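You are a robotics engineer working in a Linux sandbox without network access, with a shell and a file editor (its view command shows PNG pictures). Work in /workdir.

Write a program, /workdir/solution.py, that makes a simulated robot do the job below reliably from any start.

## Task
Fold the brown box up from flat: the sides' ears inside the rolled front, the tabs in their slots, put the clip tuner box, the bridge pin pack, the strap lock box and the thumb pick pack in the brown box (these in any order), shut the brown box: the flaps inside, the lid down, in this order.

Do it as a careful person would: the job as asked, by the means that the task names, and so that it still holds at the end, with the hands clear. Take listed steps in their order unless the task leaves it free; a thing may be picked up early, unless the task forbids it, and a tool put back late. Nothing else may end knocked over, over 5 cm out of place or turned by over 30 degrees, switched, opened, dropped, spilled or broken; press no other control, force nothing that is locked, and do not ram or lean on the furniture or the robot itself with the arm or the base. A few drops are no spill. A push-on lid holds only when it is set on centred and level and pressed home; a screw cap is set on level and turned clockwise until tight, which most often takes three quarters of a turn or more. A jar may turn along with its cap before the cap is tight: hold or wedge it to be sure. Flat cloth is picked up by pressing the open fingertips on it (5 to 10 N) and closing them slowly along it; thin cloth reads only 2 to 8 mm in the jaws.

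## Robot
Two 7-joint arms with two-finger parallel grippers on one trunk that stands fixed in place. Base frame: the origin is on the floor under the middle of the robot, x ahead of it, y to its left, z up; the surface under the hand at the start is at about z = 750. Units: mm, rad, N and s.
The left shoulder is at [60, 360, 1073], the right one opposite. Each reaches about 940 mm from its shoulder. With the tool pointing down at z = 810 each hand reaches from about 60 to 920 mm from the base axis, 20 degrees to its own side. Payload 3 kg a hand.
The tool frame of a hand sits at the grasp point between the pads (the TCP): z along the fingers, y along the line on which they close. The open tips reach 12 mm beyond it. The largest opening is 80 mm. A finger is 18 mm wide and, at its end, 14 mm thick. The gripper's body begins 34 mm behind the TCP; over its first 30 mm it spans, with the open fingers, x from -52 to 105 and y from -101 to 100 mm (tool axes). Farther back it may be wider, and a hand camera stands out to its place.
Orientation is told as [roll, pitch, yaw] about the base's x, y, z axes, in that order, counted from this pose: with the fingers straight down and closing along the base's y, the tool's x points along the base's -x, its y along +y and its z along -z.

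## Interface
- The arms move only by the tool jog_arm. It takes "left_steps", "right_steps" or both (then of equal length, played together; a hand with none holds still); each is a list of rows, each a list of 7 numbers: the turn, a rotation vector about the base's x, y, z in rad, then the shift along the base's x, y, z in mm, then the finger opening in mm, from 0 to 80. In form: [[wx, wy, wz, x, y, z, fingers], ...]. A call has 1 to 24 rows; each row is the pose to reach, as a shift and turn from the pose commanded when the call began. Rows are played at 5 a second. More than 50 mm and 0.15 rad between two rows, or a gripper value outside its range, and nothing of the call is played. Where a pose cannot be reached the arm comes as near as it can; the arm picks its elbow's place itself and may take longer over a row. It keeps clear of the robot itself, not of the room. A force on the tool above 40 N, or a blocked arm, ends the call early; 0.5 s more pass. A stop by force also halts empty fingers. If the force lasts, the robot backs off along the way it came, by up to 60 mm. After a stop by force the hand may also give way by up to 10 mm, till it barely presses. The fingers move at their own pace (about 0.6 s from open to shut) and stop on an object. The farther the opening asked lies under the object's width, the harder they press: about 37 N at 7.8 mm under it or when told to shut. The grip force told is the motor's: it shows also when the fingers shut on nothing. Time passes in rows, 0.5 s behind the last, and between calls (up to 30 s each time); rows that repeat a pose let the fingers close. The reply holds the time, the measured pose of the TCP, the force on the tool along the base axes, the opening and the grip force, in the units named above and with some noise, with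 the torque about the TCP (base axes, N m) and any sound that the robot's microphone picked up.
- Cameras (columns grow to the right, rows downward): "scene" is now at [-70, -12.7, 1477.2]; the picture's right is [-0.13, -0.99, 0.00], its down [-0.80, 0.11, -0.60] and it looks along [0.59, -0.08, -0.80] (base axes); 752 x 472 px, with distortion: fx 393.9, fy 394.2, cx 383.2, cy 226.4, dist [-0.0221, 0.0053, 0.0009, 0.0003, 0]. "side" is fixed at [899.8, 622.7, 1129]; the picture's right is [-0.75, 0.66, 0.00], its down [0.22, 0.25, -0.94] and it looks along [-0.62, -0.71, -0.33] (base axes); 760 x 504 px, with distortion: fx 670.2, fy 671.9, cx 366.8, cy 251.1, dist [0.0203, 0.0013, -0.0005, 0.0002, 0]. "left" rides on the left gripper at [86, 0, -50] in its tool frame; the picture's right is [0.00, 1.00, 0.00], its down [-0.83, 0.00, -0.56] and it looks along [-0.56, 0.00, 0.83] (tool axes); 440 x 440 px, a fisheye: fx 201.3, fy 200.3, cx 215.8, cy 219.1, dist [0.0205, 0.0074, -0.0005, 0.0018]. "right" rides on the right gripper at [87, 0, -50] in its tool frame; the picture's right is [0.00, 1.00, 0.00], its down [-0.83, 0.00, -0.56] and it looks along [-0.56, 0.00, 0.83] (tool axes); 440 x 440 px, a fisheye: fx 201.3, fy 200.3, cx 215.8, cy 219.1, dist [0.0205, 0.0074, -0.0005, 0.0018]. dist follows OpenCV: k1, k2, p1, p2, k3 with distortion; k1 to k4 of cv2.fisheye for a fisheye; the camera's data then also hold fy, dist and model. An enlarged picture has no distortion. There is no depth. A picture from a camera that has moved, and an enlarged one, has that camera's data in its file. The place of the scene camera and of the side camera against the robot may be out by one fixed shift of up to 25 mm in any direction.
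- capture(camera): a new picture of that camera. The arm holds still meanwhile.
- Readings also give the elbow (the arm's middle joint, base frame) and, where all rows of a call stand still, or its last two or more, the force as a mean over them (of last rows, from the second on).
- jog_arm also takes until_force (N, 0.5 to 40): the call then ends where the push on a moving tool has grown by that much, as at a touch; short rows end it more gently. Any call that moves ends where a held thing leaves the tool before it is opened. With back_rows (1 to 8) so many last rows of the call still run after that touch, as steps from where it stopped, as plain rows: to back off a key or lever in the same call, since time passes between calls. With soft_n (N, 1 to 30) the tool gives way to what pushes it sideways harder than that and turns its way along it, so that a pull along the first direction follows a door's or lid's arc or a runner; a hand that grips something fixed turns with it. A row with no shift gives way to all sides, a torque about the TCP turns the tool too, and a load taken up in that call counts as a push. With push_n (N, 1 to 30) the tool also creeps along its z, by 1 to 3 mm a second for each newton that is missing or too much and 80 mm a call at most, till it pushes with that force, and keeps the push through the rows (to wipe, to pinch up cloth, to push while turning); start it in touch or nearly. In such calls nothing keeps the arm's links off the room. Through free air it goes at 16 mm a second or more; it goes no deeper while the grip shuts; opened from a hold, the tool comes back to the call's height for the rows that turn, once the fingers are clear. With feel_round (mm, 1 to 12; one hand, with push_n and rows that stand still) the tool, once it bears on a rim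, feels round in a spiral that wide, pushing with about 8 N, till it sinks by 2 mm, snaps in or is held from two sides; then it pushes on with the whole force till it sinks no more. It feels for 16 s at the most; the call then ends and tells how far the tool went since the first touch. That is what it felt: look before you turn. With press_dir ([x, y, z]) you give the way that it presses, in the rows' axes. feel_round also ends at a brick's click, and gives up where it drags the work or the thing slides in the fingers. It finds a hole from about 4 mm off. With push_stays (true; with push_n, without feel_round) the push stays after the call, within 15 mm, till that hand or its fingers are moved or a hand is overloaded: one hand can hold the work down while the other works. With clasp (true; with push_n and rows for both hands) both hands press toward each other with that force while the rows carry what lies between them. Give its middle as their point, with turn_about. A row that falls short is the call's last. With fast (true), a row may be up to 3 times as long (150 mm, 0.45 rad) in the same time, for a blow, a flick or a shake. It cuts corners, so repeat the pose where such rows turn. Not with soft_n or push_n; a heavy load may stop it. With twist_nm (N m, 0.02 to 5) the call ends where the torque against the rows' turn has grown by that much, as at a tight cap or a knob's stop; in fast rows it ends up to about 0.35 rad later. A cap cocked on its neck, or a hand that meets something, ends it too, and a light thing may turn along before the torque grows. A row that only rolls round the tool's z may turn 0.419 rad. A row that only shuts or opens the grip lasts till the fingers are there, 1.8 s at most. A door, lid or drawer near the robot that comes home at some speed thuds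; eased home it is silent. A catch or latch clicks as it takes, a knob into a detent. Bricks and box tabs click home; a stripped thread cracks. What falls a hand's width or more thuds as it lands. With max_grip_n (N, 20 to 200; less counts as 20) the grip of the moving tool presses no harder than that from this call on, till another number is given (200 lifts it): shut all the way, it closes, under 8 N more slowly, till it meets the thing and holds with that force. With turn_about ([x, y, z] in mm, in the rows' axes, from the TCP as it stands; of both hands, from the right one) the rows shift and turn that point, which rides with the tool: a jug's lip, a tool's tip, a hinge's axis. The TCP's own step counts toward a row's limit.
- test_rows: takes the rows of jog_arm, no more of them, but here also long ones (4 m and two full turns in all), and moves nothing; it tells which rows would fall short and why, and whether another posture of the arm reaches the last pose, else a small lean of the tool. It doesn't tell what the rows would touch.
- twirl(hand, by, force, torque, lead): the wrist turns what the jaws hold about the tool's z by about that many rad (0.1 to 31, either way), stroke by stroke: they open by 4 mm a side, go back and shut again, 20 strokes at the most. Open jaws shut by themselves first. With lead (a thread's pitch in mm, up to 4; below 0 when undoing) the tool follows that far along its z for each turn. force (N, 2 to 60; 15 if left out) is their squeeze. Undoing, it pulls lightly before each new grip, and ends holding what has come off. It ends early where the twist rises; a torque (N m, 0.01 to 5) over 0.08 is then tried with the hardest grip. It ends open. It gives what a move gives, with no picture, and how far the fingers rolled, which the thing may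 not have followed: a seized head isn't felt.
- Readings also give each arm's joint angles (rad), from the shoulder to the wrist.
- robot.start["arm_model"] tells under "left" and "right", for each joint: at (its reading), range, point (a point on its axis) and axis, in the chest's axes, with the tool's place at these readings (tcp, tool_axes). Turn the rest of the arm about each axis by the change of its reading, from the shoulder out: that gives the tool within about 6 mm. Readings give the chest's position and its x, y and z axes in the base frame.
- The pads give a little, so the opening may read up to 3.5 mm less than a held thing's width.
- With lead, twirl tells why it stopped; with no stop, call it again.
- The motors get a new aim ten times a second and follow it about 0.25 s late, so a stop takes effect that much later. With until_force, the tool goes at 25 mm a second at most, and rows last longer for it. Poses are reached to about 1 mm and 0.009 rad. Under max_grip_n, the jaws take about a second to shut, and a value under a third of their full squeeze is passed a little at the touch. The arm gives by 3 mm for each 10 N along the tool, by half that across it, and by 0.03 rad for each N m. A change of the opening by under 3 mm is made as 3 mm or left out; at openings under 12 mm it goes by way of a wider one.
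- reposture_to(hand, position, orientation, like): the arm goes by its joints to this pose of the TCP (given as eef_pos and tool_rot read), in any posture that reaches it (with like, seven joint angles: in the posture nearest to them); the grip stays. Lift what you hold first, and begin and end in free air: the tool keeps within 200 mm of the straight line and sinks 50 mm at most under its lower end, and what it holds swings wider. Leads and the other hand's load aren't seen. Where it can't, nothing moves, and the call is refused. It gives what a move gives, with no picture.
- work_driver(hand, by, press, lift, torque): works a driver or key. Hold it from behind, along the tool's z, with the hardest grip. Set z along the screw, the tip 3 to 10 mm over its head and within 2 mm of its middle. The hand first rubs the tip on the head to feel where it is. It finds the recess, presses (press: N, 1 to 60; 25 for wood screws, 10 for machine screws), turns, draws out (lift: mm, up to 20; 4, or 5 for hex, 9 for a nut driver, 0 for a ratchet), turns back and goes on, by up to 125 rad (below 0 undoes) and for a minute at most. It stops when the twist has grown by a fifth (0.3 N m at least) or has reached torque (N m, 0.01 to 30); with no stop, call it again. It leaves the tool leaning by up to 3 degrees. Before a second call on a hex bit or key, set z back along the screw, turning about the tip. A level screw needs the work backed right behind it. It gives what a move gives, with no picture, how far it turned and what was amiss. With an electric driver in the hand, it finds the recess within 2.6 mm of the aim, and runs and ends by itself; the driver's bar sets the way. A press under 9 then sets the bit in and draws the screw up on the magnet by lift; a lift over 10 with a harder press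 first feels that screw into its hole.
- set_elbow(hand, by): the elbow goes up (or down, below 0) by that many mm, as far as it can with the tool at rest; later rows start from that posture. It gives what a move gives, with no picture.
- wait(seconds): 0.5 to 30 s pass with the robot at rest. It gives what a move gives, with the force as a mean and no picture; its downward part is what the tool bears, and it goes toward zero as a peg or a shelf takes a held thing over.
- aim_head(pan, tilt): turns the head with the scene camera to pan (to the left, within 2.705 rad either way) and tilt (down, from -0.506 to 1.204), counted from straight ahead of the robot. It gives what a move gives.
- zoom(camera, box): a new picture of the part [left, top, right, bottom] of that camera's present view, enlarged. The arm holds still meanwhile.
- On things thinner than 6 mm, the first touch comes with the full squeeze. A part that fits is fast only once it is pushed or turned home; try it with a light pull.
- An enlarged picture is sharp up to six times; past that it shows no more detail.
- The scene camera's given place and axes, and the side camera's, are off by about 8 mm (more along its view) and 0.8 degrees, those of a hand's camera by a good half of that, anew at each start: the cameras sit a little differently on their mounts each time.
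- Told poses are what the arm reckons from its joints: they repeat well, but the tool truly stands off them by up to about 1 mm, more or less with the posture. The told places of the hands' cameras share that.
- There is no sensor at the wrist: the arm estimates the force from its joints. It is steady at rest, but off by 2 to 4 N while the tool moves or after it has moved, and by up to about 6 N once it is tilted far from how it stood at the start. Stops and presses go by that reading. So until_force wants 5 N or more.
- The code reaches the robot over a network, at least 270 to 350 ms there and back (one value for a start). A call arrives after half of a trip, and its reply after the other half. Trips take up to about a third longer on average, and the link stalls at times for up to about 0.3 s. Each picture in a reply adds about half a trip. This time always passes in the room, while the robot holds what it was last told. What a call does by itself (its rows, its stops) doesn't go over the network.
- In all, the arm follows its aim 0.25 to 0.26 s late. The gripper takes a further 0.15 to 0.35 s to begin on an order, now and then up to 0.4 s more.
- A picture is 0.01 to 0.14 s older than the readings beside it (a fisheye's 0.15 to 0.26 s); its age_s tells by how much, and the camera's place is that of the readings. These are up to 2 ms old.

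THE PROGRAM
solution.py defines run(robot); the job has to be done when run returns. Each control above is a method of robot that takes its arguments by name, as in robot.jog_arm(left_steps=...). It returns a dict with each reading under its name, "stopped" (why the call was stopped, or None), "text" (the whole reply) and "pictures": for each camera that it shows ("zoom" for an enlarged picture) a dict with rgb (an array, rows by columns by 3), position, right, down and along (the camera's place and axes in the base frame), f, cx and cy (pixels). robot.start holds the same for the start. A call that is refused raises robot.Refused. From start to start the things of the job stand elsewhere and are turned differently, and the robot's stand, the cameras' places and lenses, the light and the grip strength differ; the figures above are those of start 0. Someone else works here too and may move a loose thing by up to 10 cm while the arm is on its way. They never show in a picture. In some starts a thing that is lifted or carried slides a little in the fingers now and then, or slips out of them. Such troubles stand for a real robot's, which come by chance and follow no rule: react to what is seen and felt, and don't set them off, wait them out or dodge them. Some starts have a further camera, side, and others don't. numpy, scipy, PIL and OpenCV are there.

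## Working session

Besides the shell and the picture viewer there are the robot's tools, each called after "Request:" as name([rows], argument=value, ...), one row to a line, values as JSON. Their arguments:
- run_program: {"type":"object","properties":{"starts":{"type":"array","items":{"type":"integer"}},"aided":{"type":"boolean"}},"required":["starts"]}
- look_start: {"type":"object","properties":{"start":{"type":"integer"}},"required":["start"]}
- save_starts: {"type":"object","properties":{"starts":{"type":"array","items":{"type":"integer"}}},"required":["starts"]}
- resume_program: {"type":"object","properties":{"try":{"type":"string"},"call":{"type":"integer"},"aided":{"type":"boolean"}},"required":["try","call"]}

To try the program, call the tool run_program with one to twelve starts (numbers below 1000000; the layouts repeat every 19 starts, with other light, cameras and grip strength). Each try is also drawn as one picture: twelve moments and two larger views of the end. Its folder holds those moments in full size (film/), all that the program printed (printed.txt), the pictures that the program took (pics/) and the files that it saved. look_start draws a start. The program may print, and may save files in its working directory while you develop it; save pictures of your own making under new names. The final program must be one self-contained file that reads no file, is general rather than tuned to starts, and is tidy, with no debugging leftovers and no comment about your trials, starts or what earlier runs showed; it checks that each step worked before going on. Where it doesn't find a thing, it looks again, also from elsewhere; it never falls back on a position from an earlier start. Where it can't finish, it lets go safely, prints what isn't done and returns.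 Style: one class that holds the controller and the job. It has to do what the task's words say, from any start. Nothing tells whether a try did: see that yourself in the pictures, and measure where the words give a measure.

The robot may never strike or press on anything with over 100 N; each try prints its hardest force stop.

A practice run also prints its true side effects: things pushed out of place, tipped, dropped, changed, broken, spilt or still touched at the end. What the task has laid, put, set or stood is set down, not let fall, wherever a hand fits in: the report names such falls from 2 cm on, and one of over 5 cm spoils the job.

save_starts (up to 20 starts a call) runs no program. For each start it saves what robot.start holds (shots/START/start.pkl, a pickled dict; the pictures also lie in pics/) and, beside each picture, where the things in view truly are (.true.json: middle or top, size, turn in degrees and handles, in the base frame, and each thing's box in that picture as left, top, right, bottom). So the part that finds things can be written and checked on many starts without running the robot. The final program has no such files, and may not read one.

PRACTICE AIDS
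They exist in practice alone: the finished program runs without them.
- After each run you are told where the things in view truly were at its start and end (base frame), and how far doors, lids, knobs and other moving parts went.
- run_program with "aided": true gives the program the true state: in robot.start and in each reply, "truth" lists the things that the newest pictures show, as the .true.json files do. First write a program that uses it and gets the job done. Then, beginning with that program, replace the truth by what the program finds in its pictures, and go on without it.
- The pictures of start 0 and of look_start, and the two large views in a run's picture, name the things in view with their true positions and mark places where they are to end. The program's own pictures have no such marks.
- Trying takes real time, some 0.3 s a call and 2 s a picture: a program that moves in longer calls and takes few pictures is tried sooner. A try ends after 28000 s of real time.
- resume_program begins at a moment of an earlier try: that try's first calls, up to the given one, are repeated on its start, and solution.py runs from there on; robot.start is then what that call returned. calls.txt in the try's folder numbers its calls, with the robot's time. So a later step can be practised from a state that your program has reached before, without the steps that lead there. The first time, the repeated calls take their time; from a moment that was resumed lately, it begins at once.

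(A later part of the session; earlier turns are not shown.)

View /tmp/m0.png

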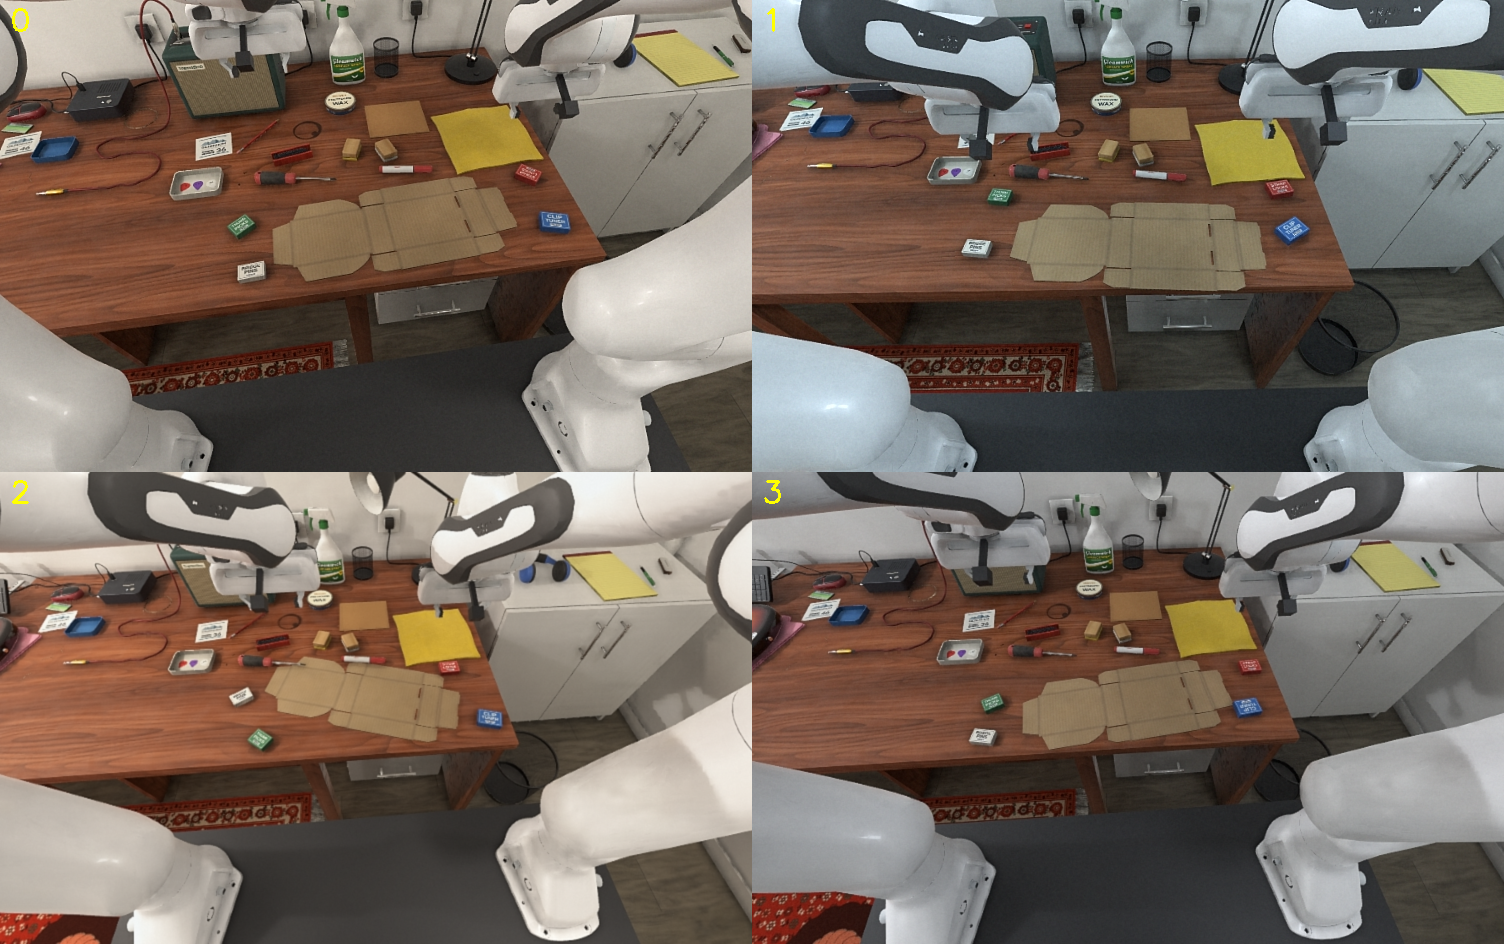

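View /tmp/m1.png

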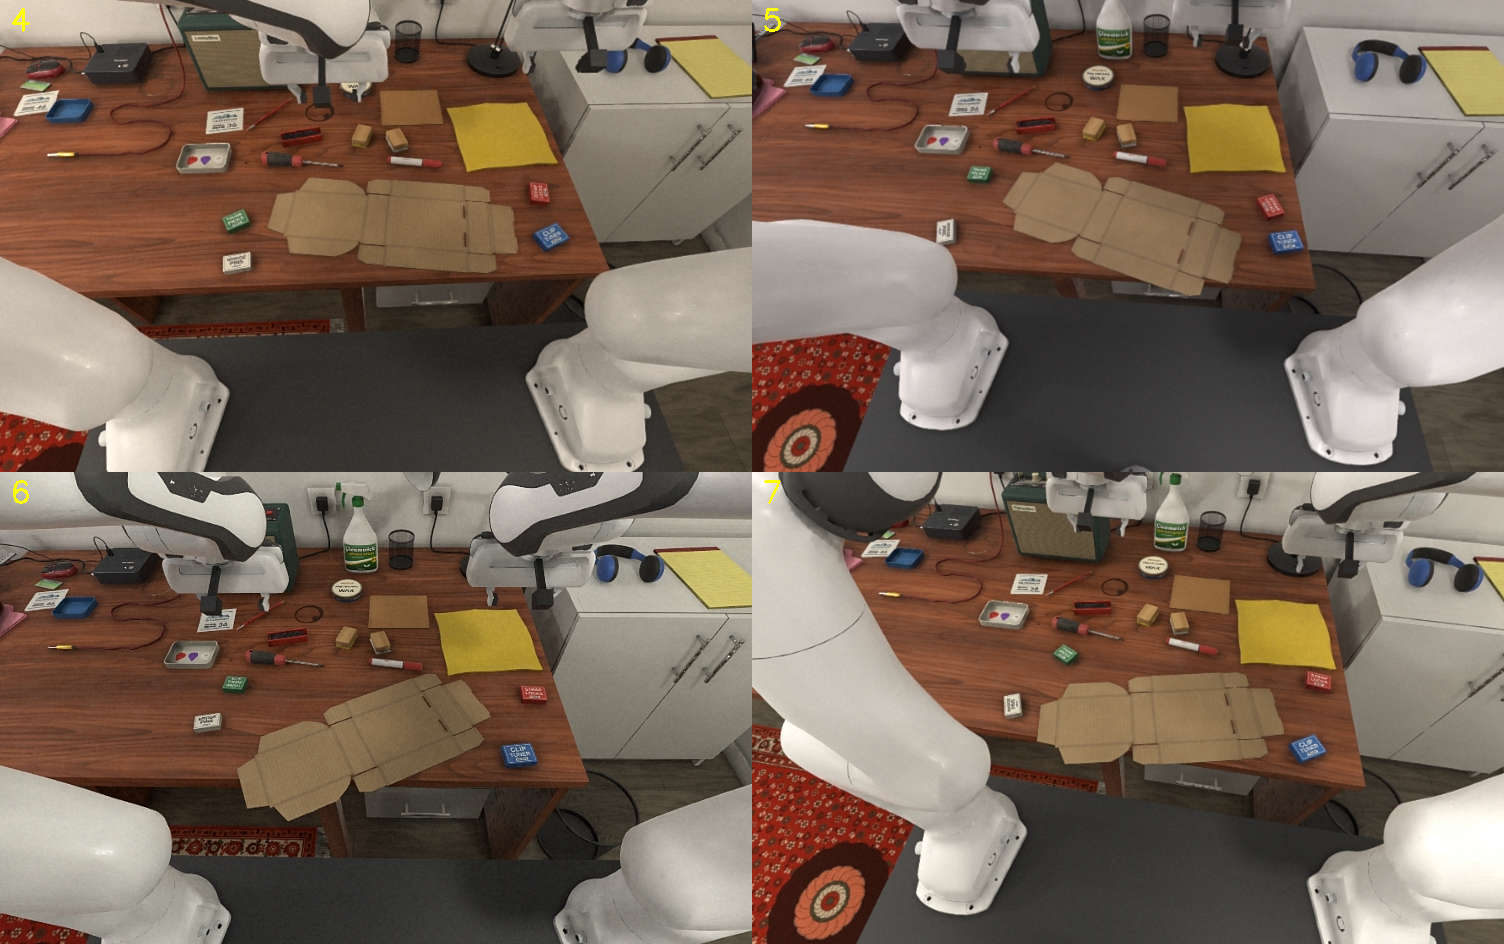

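View /tmp/m4.png

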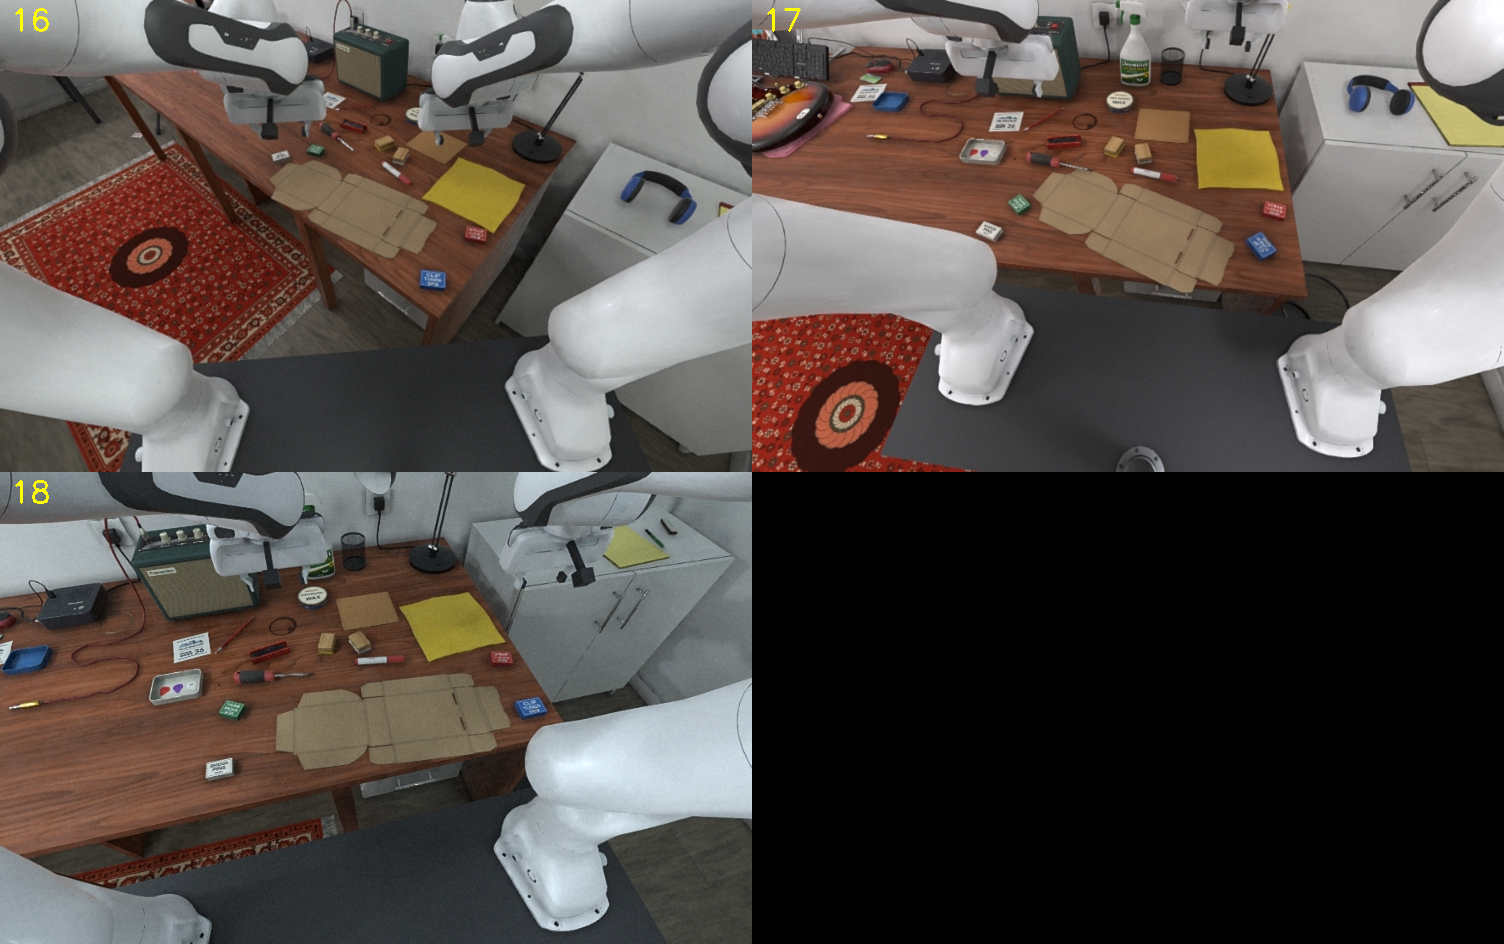

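```bash
cd /workdir; python3 -c "import mujoco;print(mujoco.__version__)"; python3 -m pip list 2>/dev/null | head -50; cat > /tmp/l2.py <<'E'
import json,glob,numpy as np,collections
D=collections.defaultdict(list)
for s in range(19):
    T={}
    for f in glob.glob(f'shots/{s}/pics/*.true.json'):
        for t in json.load(open(f))['things']: T[t['name']]=t
    b=T['brown box'];c=np.array(b['centre'])
    ax=[t['axis'] for n,t in T.items() if 'brown' in n and 'axis' in t]
    y=np.radians(b['yaw']);R=np.array([[np.cos(y),-np.sin(y),0],[np.sin(y),np.cos(y),0],[0,0,1]])
    for n,t in T.items():
        if 'brown' in n and 'axis' in t:
            D[n].append(np.r_[R.T@(t['centre']-c),R.T@(t['pivot']-c),R.T@t['axis'],(R.T@(t['handles'][0]-c) if 'handles' in t else [0,0,0]),t['shut_open']])
np.set_printoptions(precision=1,suppress=True,linewidth=200)
for n,v in D.items(): print(n.ljust(28),len(v),np.mean(v,0))
E
python3 /tmp/l2.py
```

```text
3.10.0
brown box inner wall         15 [  -0.  -173.2    0.     0.  -148.5    0.    -1.     0.     0.     0.1 -189.6    0.    90.     0. ]
brown box wall top           13 [  -0.  -145.2    0.    -0.  -141.6    0.    -1.     0.     0.     0.     0.     0.    90.     0. ]
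brown box right front ear    12 [  94.  -117.4    0.    94.8  -88.1    0.    -1.     0.     0.    89.9 -140.2    0.    90.     0. ]
brown box front wall         10 [  -0.2 -116.9    0.    -0.3  -91.7    0.    -1.     0.     0.     0.     0.     0.    90.     0. ]
brown box left front ear     8 [ -94.  -117.6    0.2  -94.6  -88.2    0.1   -1.     0.     0.   -84.  -140.2    0.2   90.     0. ]
brown box lid flap           10 [ -0.9 335.1   0.   -0.7 314.5   0.    1.    0.    0.   -0.8 348.4   0.   90.    0. ]
brown box lid                12 [ -0.5 228.1   0.   -0.3 141.6   0.    1.    0.    0.    0.    0.    0.   90.    0. ]
brown box left lid wing      10 [-84.8 231.3   0.  -65.2 228.2   0.   -0.    1.    0.  -99.1 242.8   0.   90.    0. ]
brown box right lid wing     12 [ 83.6 231.7   0.   64.  228.5   0.    0.   -1.    0.   97.7 243.2   0.   90.    0. ]
brown box back wall          6 [ -0.4 116.8   0.   -0.4  91.7   0.    1.    0.    0.    0.    0.    0.   90.    0. ]
brown box right side         3 [93.8 -0.   0.  68.7 -0.1  0.  -0.  -1.   0.   0.   0.   0.  90.   0. ]
brown box right back ear     6 [ 93.9 116.4   0.   94.6  88.4   0.    1.    0.    0.   89.6 137.8   0.   90.    0. ]
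brown box left back ear      4 [-94.3 116.    0.  -95.2  87.7   0.    1.    0.    0.  -84.3 137.5   0.   90.    0. ]
brown box left side          1 [-94.    0.1   0.  -68.2  -0.2   0.    0.    1.    0.    0.    0.    0.   90.    0. ]
```

```bash
cd /workdir; cat > solution.py <<'E'
import numpy as np, os, time
def run(robot):
    print(os.getcwd(), os.listdir('.'))
    print([a for a in dir(robot) if not a.startswith('_')])
    r=robot.zoom(camera='scene',box=[260,160,400,290])
    print(r.keys(), {k:v for k,v in r['pictures']['zoom'].items() if k!='rgb'}, r['pictures']['zoom']['rgb'].shape)
    r=robot.zoom(camera='scene',box=[390,160,530,290])
    p=np.array(robot.start['right_eef_pos']); g=np.array([470,-300,900.])
    rows=[[0,0,0,*((g-p)*(i+1)/8),0] for i in range(8)]
    r=robot.jog_arm(right_steps=rows)
    print(r['text']); print(r.keys(), list(r['pictures']))
    print(r.get('truth'))
    r=robot.capture(camera='right')
    print(r['text'])
    r=robot.zoom(camera='right',box=[100,20,340,260])
    print(r['text'], {k:v for k,v in r['pictures']['zoom'].items() if k!='rgb'}, r['pictures']['zoom']['rgb'].shape)
    p=np.array(robot.start['left_eef_pos']); g=np.array([460,80,900.])
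    rows=[[0,0,0,*((g-p)*(i+1)/8),80] for i in range(8)]
    r=robot.jog_arm(left_steps=rows)
    r=robot.zoom(camera='left',box=[100,20,340,260])
    r=robot.zoom(camera='side',box=[0,0,300,220])
    r=robot.wait(seconds=0.5)
    print(r['text'], r.get('truth'))
    r=robot.test_rows(left_steps=[[0,0,0,0,0,-50,80],[0,0,0,900,0,-50,80]])
    print(r)
E
```

```text
(no output)
```

Request:
run_program(starts=[0], aided=true)

```text
start 0: the program ran to its end; ended at 10 s after 10 calls; force stops 0; side effects: none; picture: runs/002_start0/film.png
truly, at the start (base frame, mm): brown box middle [470.0, -182.0, 751.0], turned 3.0 degrees; clip tuner box middle [413.0, -466.0, 759.0], turned -106.0 degrees; brown box inside top [470.0, -181.0, 753.0], turned 3.0 degrees; bridge pin pack middle [383.0, 216.0, 758.0], turned -86.0 degrees; strap lock box middle [568.0, -462.0, 759.0], turned 48.0 degrees; thumb pick pack middle [511.0, 246.0, 758.0], turned -52.0 degrees; brown box inner wall middle [480.0, -355.0, 751.0], turned to 0.0 degrees (shut 90.0, open 0.0); brown box wall top middle [478.0, -327.0, 751.0], turned to -0.0 degrees (shut 90.0, open 0.0); brown box right front ear middle [571.0, -294.0, 751.0], turned to -0.0 degrees (shut 90.0, open 0.0); brown box front wall middle [477.0, -299.0, 751.0], turned to -0.0 degrees (shut 90.0, open 0.0); cross screwdriver middle [645.0, 120.0, 765.0], turned -97.0 degrees; brown box left front ear middle [383.0, -305.0, 751.0], turned to -0.0 degrees (shut 90.0, open 0.0); largest hex key middle [727.0, 130.0, 765.0], turned to -0.0 degrees (shut 0.0, open 180.0); microfibre cloth middle [737.0, -402.0, 753.0], its own corners [[602.0, -290.0, 753.0], [623.0, -528.0, 754.0], [864.0, -509.0, 753.0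], [843.0, -271.0, 753.0]], 100% lying open; second hex key middle [733.0, 136.0, 765.0], turned to -0.0 degrees (shut 0.0, open 180.0); third hex key middle [737.0, 141.0, 765.0], turned to -0.0 degrees (shut 0.0, open 180.0)
truly, at the end (base frame, mm): brown box middle [470.0, -182.0, 751.0], turned 3.0 degrees; clip tuner box middle [413.0, -466.0, 759.0], turned -106.0 degrees; brown box inside top [470.0, -181.0, 753.0], turned 3.0 degrees; bridge pin pack middle [383.0, 216.0, 758.0], turned -86.0 degrees; strap lock box middle [568.0, -462.0, 759.0], turned 48.0 degrees; thumb pick pack middle [511.0, 246.0, 758.0], turned -52.0 degrees; brown box front wall middle [477.0, -299.0, 751.0], turned to -0.0 degrees (shut 90.0, open 0.0); brown box wall top middle [478.0, -327.0, 751.0], turned to -0.0 degrees (shut 90.0, open 0.0); brown box lid middle [457.0, 46.0, 751.0], turned to 0.0 degrees (shut 90.0, open 0.0); brown box inner wall middle [480.0, -355.0, 751.0], turned to 0.0 degrees (shut 90.0, open 0.0); brown box lid flap middle [450.0, 152.0, 751.0], turned to 0.0 degrees (shut 90.0, open 0.0); brown box right lid wing middle [540.0, 54.0, 751.0], turned to 0.0 degrees (shut 90.0, open 0.0); brown box left front ear middle [383.0, -305.0, 751.0], turned to -0.0 degrees (shut 90.0, open 0.0); brown box left lid wing middle [373.0, 44.0, 751.0], turned to 0.0 degrees (shut 90.0, open 0.0); brown box right front ear middle [571.0, -294.0, 751.0], turned to -0.0 degrees (shut 90.0, open 0.0); brown box back wall middle [463.0, -66.0, 751.0], turned to -0.0 degrees (shut 90.0, open 0.0)
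truly, parts that move: brown box inner wall turns from 90 (shut) to 0 (open) degrees: 0 at the start, 0 to 0 on the way, 0 at the end; brown box wall top turns from 90 (shut) to 0 (open) degrees: -0 at the start, -0 to -0 on the way, -0 at the end; brown box right front ear turns from 90 (shut) to 0 (open) degrees: -0 at the start, -0 to -0 on the way, -0 at the end; brown box front wall turns from 90 (shut) to 0 (open) degrees: -0 at the start, -0 to -0 on the way, -0 at the end; brown box left front ear turns from 90 (shut) to 0 (open) degrees: -0 at the start, -0 to -0 on the way, -0 at the end; largest hex key turns from 0 (shut) to 180 (open) degrees: -0 at the start, -0 to -0 on the way, -0 at the end; second hex key turns from 0 (shut) to 180 (open) degrees: -0 at the start, -0 to -0 on the way, -0 at the end; third hex key turns from 0 (shut) to 180 (open) degrees: -0 at the start, -0 to -0 on the way, -0 at the end
me': 'bridge pin pack', 'centre': [383.0, 216.0, 758.0], 'size': [55.0, 36.0, 16.0], 'yaw': -86.0, 'tilt': 0, 'foot_top_z': [750.0, 766.0]}, {'name': 'strap lock box', 'centre': [568.0, -462.0, 759.0], 'size': [56.0, 42.0, 18.0], 'yaw': 48.0, 'tilt': 0, 'foot_top_z': [750.0, 768.0]}, {'name': 'thumb pick pack', 'centre': [511.0, 246.0, 758.0], 'size': [50.0, 40.0, 17.0], 'yaw': -52.0, 'tilt': 0, 'foot_top_z': [750.0, 767.0]}, {'name': 'brown box front wall', 'centre': [477.0, -299.0, 751.0], 'moves': 'turns', 'axis': [-1.0, -0.06, 0.0], 'pivot': [475.0, -274.0, 751.0], 'now': -0.0, 'shut_open': [90.0, 0.0]}, {'name': 'brown box wall top', 'centre': [478.0, -327.0, 751.0], 'moves': 'turns', 'axis': [-1.0, -0.06, 0.0], 'pivot': [478.0, -324.0, 751.0], 'now': -0.0, 'shut_open': [90.0, 0.0]}, {'name': 'brown box lid', 'centre': [457.0, 46.0, 751.0], 'moves':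 'turns', 'axis': [1.0, 0.06, 0.0], 'pivot': [462.0, -41.0, 751.0], 'now': 0.0, 'shut_open': [90.0, 0.0]}, {'name': 'brown box inner wall', 'centre': [480.0, -355.0, 751.0], 'handles': [[481.0, -372.0, 751.0]], 'moves': 'turns', 'axis': [-1.0, -0.06, 0.0], 'pivot': [479.0, -330.0, 751.0], 'now': 0.0, 'shut_open': [90.0, 0.0]}, {'name': 'brown box lid flap', 'centre': [450.0, 152.0, 751.0], 'handles': [[450.0, 166.0, 751.0]], 'moves': 'turns', 'axis': [1.0, 0.06, 0.0], 'pivot': [452.0, 132.0, 751.0], 'now': 0.0, 'shut_open': [90.0, 0.0]}, {'name': 'brown box right lid wing', 'centre': [540.0, 54.0, 751.0], 'handles': [[554.0, 66.0, 751.0]], 'moves': 'turns', 'axis': [0.06, -1.0, 0.0], 'pivot': [521.0, 49.0, 751.0], 'now': 0.0, 'shut_open': [90.0, 0.0]}, {'name': 'brown box left front ear', 'centre': [383.0, -305.0, 751.0], 'handles': [[394.0, -327.0, 751.0]], 'moves': 'turns', 'axis': [-1.0, -0.06, 0.0], 'pivot': [381.0, -276.0, 751.0], 'now': -0.0, 'shut_open': [90.0, 0.0]}, {'name': 'brown box left lid wing', 'centre': [373.0, 44.0, 751.0], 'handles': [[357.0, 55.0, 751.0]], 'moves': 'turns', 'axis': [-0.06, 1.0, 0.0], 'pivot': [392.0, 42.0, 751.0], 'now': 0.0, 'shut_open': [90.0, 0.0]}, {'name': 'brown box right front ear', 'centre': [571.0, -294.0, 751.0], 'handles': [[568.0, -317.0, 751.0]], 'moves': 'turns', 'axis': [-1.0, -0.06, 0.0], 'pivot': [570.0, -265.0, 751.0], 'now': -0.0, 'shut_open': [90.0, 0.0]}, {'name': 'brown box back wall', 'centre': [463.0, -66.0, 751.0], 'moves': 'turns', 'axis': [1.0, 0.06, 0.0], 'pivot': [465.0, -91.0, 751.0], 'now': -0.0, 'shut_open': [90.0, 0.0]}], 'pictures': {}}
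```

```bash
cd /workdir; ls -R runs | head -60; cut -c1-900 runs/002_start0/printed.txt; cat runs/002_start0/calls.txt
```

```text
runs:
002_start0

runs/002_start0:
calls.txt
film
film.png
pics
printed.txt
solution.py

runs/002_start0/film:
00_0s.png
01_0s.png
02_0s.png
03_7s.png
04_7s.png
05_7s.png
06_7s.png
07_7s.png
08_7s.png
09_10s.png
10_10s.png
11_10s.png

runs/002_start0/pics:
000_left.json
000_left.png
000_right.json
000_right.png
000_scene.json
000_scene.png
000_side.json
000_side.png
001_zoom.json
001_zoom.png
002_zoom.json
002_zoom.png
004_right.json
004_right.png
005_zoom.json
005_zoom.png
008_zoom.json
008_zoom.png
009_zoom.json
009_zoom.png
/workdir/runs/002_start0 ['.link', 'solution.py', 'printed.txt', 'pics']
['Refused', 'start']
dict_keys(['stopped', 'text', '3.62 times; it has an f, cx and cy of its own', 'truth', 'pictures']) {'position': array([ -70. ,  -12.8, 1477.2]), 'right': array([-0.1337, -0.991 ,  0.    ]), 'down': array([-0.7955,  0.1073, -0.5964]), 'along': array([ 0.591 , -0.0797, -0.8027]), 'f': 1426.1, 'cx': 569.2, 'cy': 240.9, 'age_s': 0.075} (472, 752, 3)
time_s: 3.4
left_eef_pos: [655.3, 137.5, 1059.3]
left_tool_rot: [0.0, 0.0, 0.0]
left_ft_force: [-0.1, -0.2, -0.1]
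left_wrist_torque: [0.04, -0.01, 0.01]
left_width: 80.0
left_grasp_force: 0.0
left_joint angles: [0.241, 0.276, 0.131, 1.737, -0.038, 1.133, 0.382]
left_elbow: [216.8, 310.0, 1355.1]
right_eef_pos: [469.7, -299.7, 900.3]
right_tool_rot: [-0.004, 0.0, -0.003]
right_ft_force: [0.7, -1.0, 1.8]
right_wrist_torque: [0.18, 0.04, 0.06]
right_width: 0.0
right_grasp_force: 29.0
right_joint angles: [-0.003, -0.077, 0.154, 2.677, 0.017, 0.541, 0.138]
right_elbow: [117.0, -347.9, 1393.8]
right joints allow a turn about the tool's z of: [1.92, -3.665]
chest position: [0.0, -0.1, 1073.0]
chest axes: [[1.0, 0.0, 0.0], [0.0, 1.0, 0.0001], [0.0, -0.0001, 1.0]]
head pan, tilt: [-0.134, 0.932]
dict_keys(['stopped', 'text', 'time_s', 'left_eef_pos', 'left_tool_rot', 'left_ft_force', 'left_wrist_torque', 'left_width', 'left_grasp_force', 'left_joint angles', 'left_elbow', 'right_eef_pos', 'right_tool_rot', 'right_ft_force', 'right_wrist_torque', 'right_width', 'right_grasp_force', 'right_joint angles', 'right_elbow', "right joints allow a turn about the tool's z of", 'chest position', 'chest axes', 'head pan, tilt', 'truth', 'pictures']) []
[{'name': 'brown box', 'centre': [470.0, -182.0, 751.0], 'size': [138.0, 183.0, 3.0], 'yaw': 3.0, 'tilt': 0, 'foot_top_z': [750.0, 753.0]}, {'name': 'clip tuner box', 'centre': [413.0, -466.0, 759.0], 'size': [62.0, 45.0, 18.0], 'yaw': -106.0, 'tilt': 0, 'foot_top_z': [750.0, 768.0]}, {'name': 'brown box inside', 'top': [470.0, -181.0, 753.0], 'size': [111.0, 146.0], 'yaw': 3.0}, {'name': 'bridge pin pack', 'centre': [383.0, 216.0, 758.0], 'size': [55.0, 36.0, 16.0], 'yaw': -86.0, 'tilt': 0, 'foot_top_z': [750.0, 766.0]}, {'name': 'strap lock box', 'centre': [568.0, -462.0, 759.0], 'size': [56.0, 42.0, 18.0], 'yaw': 48.0, 'tilt': 0, 'foot_top_z': [750.0,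 768.0]}, {'name': 'thumb pick pack', 'centre': [511.0, 246.0, 758.0], 'size': [50.0, 40.0, 17.0], 'yaw': -52.0, 'tilt': 0, 'foot_top_z': [750.0, 767.0]}, {'name': 'brown box front wall', 'centre': [477.0, -299.0, 751.0], 'moves': 'turns'
taken
0.70 times; it has an f, cx and cy of its own {'position': array([ 383.2, -299.7,  951. ]), 'right': array([ 0.0024,  1.    , -0.0015]), 'down': array([ 0.8271, -0.0012,  0.562 ]), 'along': array([ 0.5619, -0.0027, -0.8271]), 'f': 140.1, 'cx': 139.4, 'cy': 300.2, 'age_s': 0.204} (440, 440, 3)
time_s: 9.2
left_eef_pos: [459.6, 80.0, 899.8]
left_tool_rot: [0.0, 0.0, 0.0]
left_ft_force: [1.8, -1.7, -1.2]
left_mean force: [1.76, -1.75, -1.21]
left_wrist_torque: [0.29, 0.11, 0.18]
left_width: 80.0
left_grasp_force: 0.0
left_joint angles: [0.374, 0.11, 0.234, 2.436, -0.045, 0.597, 0.642]
left_elbow: [160.2, 300.0, 1377.9]
right_eef_pos: [469.8, -299.8, 900.5]
right_tool_rot: [-0.002, 0.002, -0.003]
right_ft_force: [0.8, -1.0, 1.8]
right_mean force: [0.73, -1.07, 1.8]
right_wrist_torque: [0.17, 0.05, 0.04]
right_width: 0.0
right_grasp_force: 28.9
right_joint angles: [-0.003, -0.079, 0.154, 2.677, 0.019, 0.543, 0.136]
right_elbow: [117.0, -347.9, 1393.8]
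chest position: [0.0, -0.0, 1073.0]
chest axes: [[1.0, 0.0, 0.0], [0.0, 1.0, 0.0], [0.0, 0.0, 1.0]]
head pan, tilt: [-0.134, 0.932] [{'name': 'brown box', 'centre': [470.0, -182.0, 751.0], 'size': [138.0, 183.0, 3.0], 'yaw': 3.0, 'tilt': 0, 'foot_top_z': [750.0, 753.0]}, {'name': 'clip tuner box', 'centre': [413.0, -466.0, 759.0], 'size': [62.0, 45.0, 18.0], 'yaw': -106.0, 'tilt': 0, 'foot_top_z': [750.0, 768.0]}, {'name': 'brown box inside', 'top': [470.0, -181.0, 753.0], 'size': [111.0, 146.0], 'yaw': 3.0}, {'name': 'bridge pin pack', 'centre': [383.0, 216.0, 758.0], 'size': [55.0, 36.0, 16.0], 'yaw': -86.0, 'tilt': 0, 'foot_top_z': [750.0, 766.0]}, {'name': 'strap lock box', 'centre': [568.0, -462.0, 759.0], 'size': [56.0, 42.0, 18.0], 'yaw': 48.0, 'tilt': 0, 'foot_top_z': [750.0, 768.0]}, {'name': 'thumb pick pack', 'centre': [511.0, 246.0, 758.0], 'size': [50.0, 40.0, 17.0], 'yaw': -52.0, 'tilt': 0, 'foot_top_z': [750.0, 767.0]}, {'name': 'brown box front wall', 'centre': [477.0, 
{'stopped': None, 'text': 'left hand would fall short: row 2 (row 2: the arm is stretched; short by 543.0 mm and 0.0 rad; no clear posture reaches the last pose from here)', 'left hand would fall short': 'row 2 (row 2: the arm is stretched; short by 543.0 mm and 0.0 rad; no clear posture reaches the last pose from here)', 'truth': [{'name': 'brown box', 'centre': [470.0, -182.0, 751.0], 'size': [138.0, 183.0, 3.0], 'yaw': 3.0, 'tilt': 0, 'foot_top_z': [750.0, 753.0]}, {'name': 'clip tuner box', 'centre': [413.0, -466.0, 759.0], 'size': [62.0, 45.0, 18.0], 'yaw': -106.0, 'tilt': 0, 'foot_top_z': [750.0, 768.0]}, {'name': 'brown box inside', 'top': [470.0, -181.0, 753.0], 'size': [111.0, 146.0], 'yaw': 3.0}, {'name': 'bridge pin pack', 'centre': [383.0, 216.0, 758.0], 'size': [55.0, 36.0, 16.0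], 'yaw': -86.0, 'tilt': 0, 'foot_top_z': [750.0, 766.0]}, {'name': 'strap lock box', 'centre': [5
1 0.3 s zoom
2 0.8 s zoom
3 3.4 s jog_arm
4 3.7 s capture
5 4.2 s zoom
6 6.8 s jog_arm
7 7.2 s zoom
8 7.7 s zoom
9 9.2 s wait
10 9.5 s test_rows
```

View /workdir/runs/002_start0/pics/001_zoom.png

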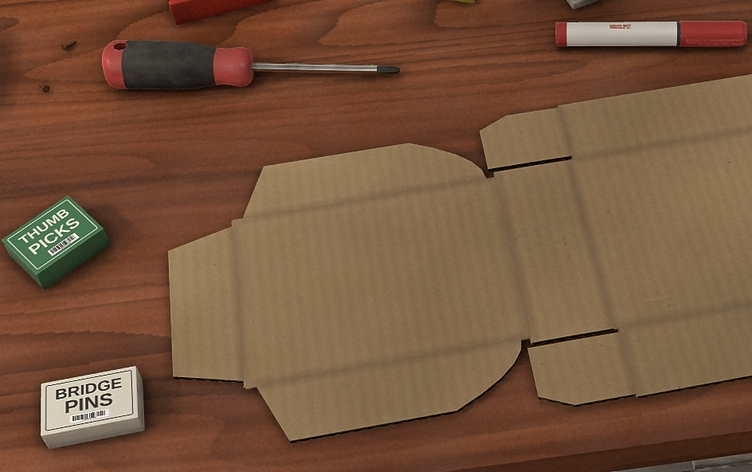

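View /workdir/runs/002_start0/pics/002_zoom.png

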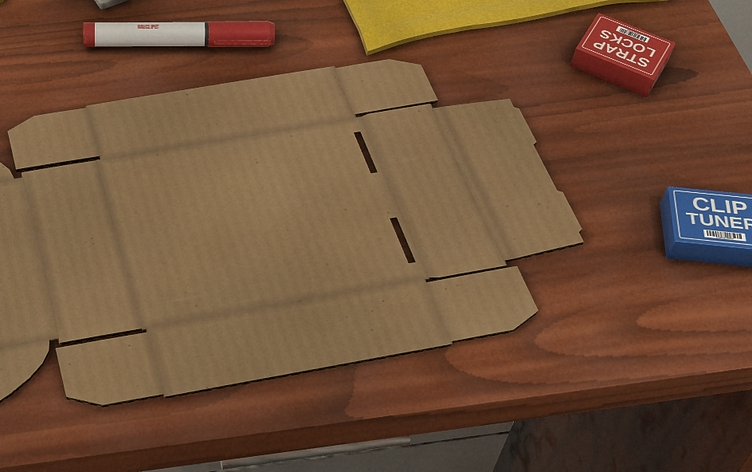

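View /workdir/runs/002_start0/pics/004_right.png

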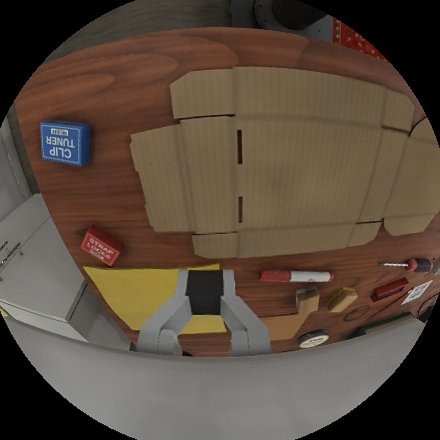

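View /workdir/runs/002_start0/pics/009_zoom.png

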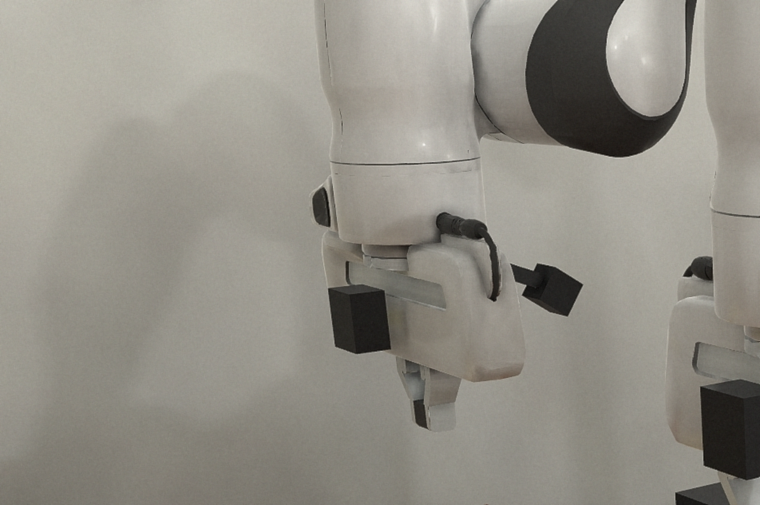

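View /workdir/runs/002_start0/film.png

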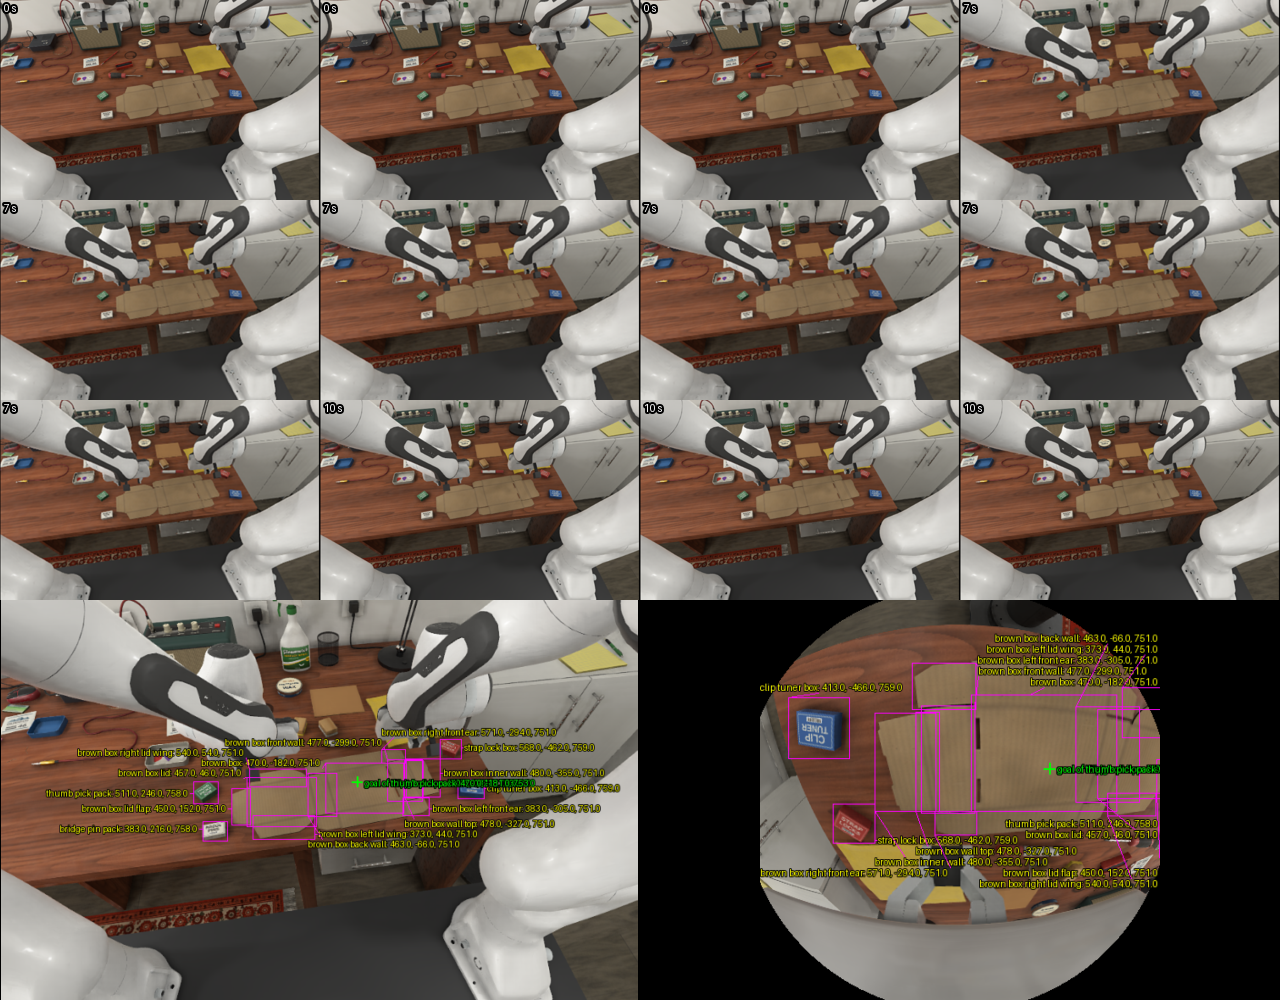

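```bash
mkdir -p /workdir/dev; cd /workdir/dev; cat > cam.py <<'E'
import numpy as np, cv2, json
def load(path):
    c=json.load(open(path.replace('.png','.json')))
    c={k:(np.array(v) if isinstance(v,list) else v) for k,v in c.items()}
    c['rgb']=cv2.imread(path)[:,:,::-1].copy()
    return c
def project(c,P):
    d=np.asarray(P,float)-c['position']
    x,y,z=d@c['right'],d@c['down'],d@c['along']
    m=c.get('model')
    if m=='fisheye':
        r=np.hypot(x,y)+1e-9;t=np.arctan2(r,z);k=c['dist'];t2=t*t
        s=t*(1+t2*(k[0]+t2*(k[1]+t2*(k[2]+t2*k[3]))))/r
        u,v=x*s,y*s
    else:
        u,v=x/z,y/z
        if m=='radial':
            k1,k2,p1,p2,k3=c['dist'];r2=u*u+v*v;s=1+r2*(k1+r2*(k2+r2*k3))
            u,v=u*s+2*p1*u*v+p2*(r2+2*u*u),v*s+p1*(r2+2*v*v)+2*p2*u*v
    return np.stack([c['cx']+c['f']*u,c['cy']+c.get('fy',c['f'])*v],-1)
def rect(c,org,yaw,xr,yr,z,res):
    # image rows: box x descending, columns: box y descending (as seen from robot)
    xs=np.arange(xr[1],xr[0],-res);ys=np.arange(yr[1],yr[0],-res)
    X,Y=np.meshgrid(xs,ys,indexing='ij');cs,sn=np.cos(yaw),np.sin(yaw)
    P=np.stack([org[0]+cs*X-sn*Y,org[1]+sn*X+cs*Y,0*X+z],-1)
    uv=project(c,P).astype(np.float32)
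    return cv2.remap(c['rgb'],uv[...,0],uv[...,1],cv2.INTER_CUBIC)
E
cat > /tmp/r.py <<'E'
import sys;sys.path.insert(0,'/workdir/dev')
from cam import *
out=[]
for n,yr in(('001',(60,380)),('002',(-220,100))):
    c=load(f'/workdir/runs/002_start0/pics/{n}_zoom.png')
    im=rect(c,(470,-182),np.radians(3.3),(-140,140),yr,753,0.25)[:,:,::-1].copy()
    for y in range(yr[0],yr[1],20):
        u=int((yr[1]-y)*4);cv2.line(im,(u,0),(u,im.shape[0]),(255,255,0) if y%100==0 else (110,110,60),1);cv2.putText(im,str(y),(u+2,12),0,.4,(0,255,255),1)
    for x in range(-140,140,20):
        v=int((140-x)*4);cv2.line(im,(0,v),(im.shape[1],v),(255,255,0) if x%100==0 else (110,110,60),1);cv2.putText(im,str(x),(2,v-2),0,.4,(0,255,255),1)
    cv2.imwrite(f'/tmp/r{n}.png',im)
E
python3 /tmp/r.py
```

```text
(no output)
```

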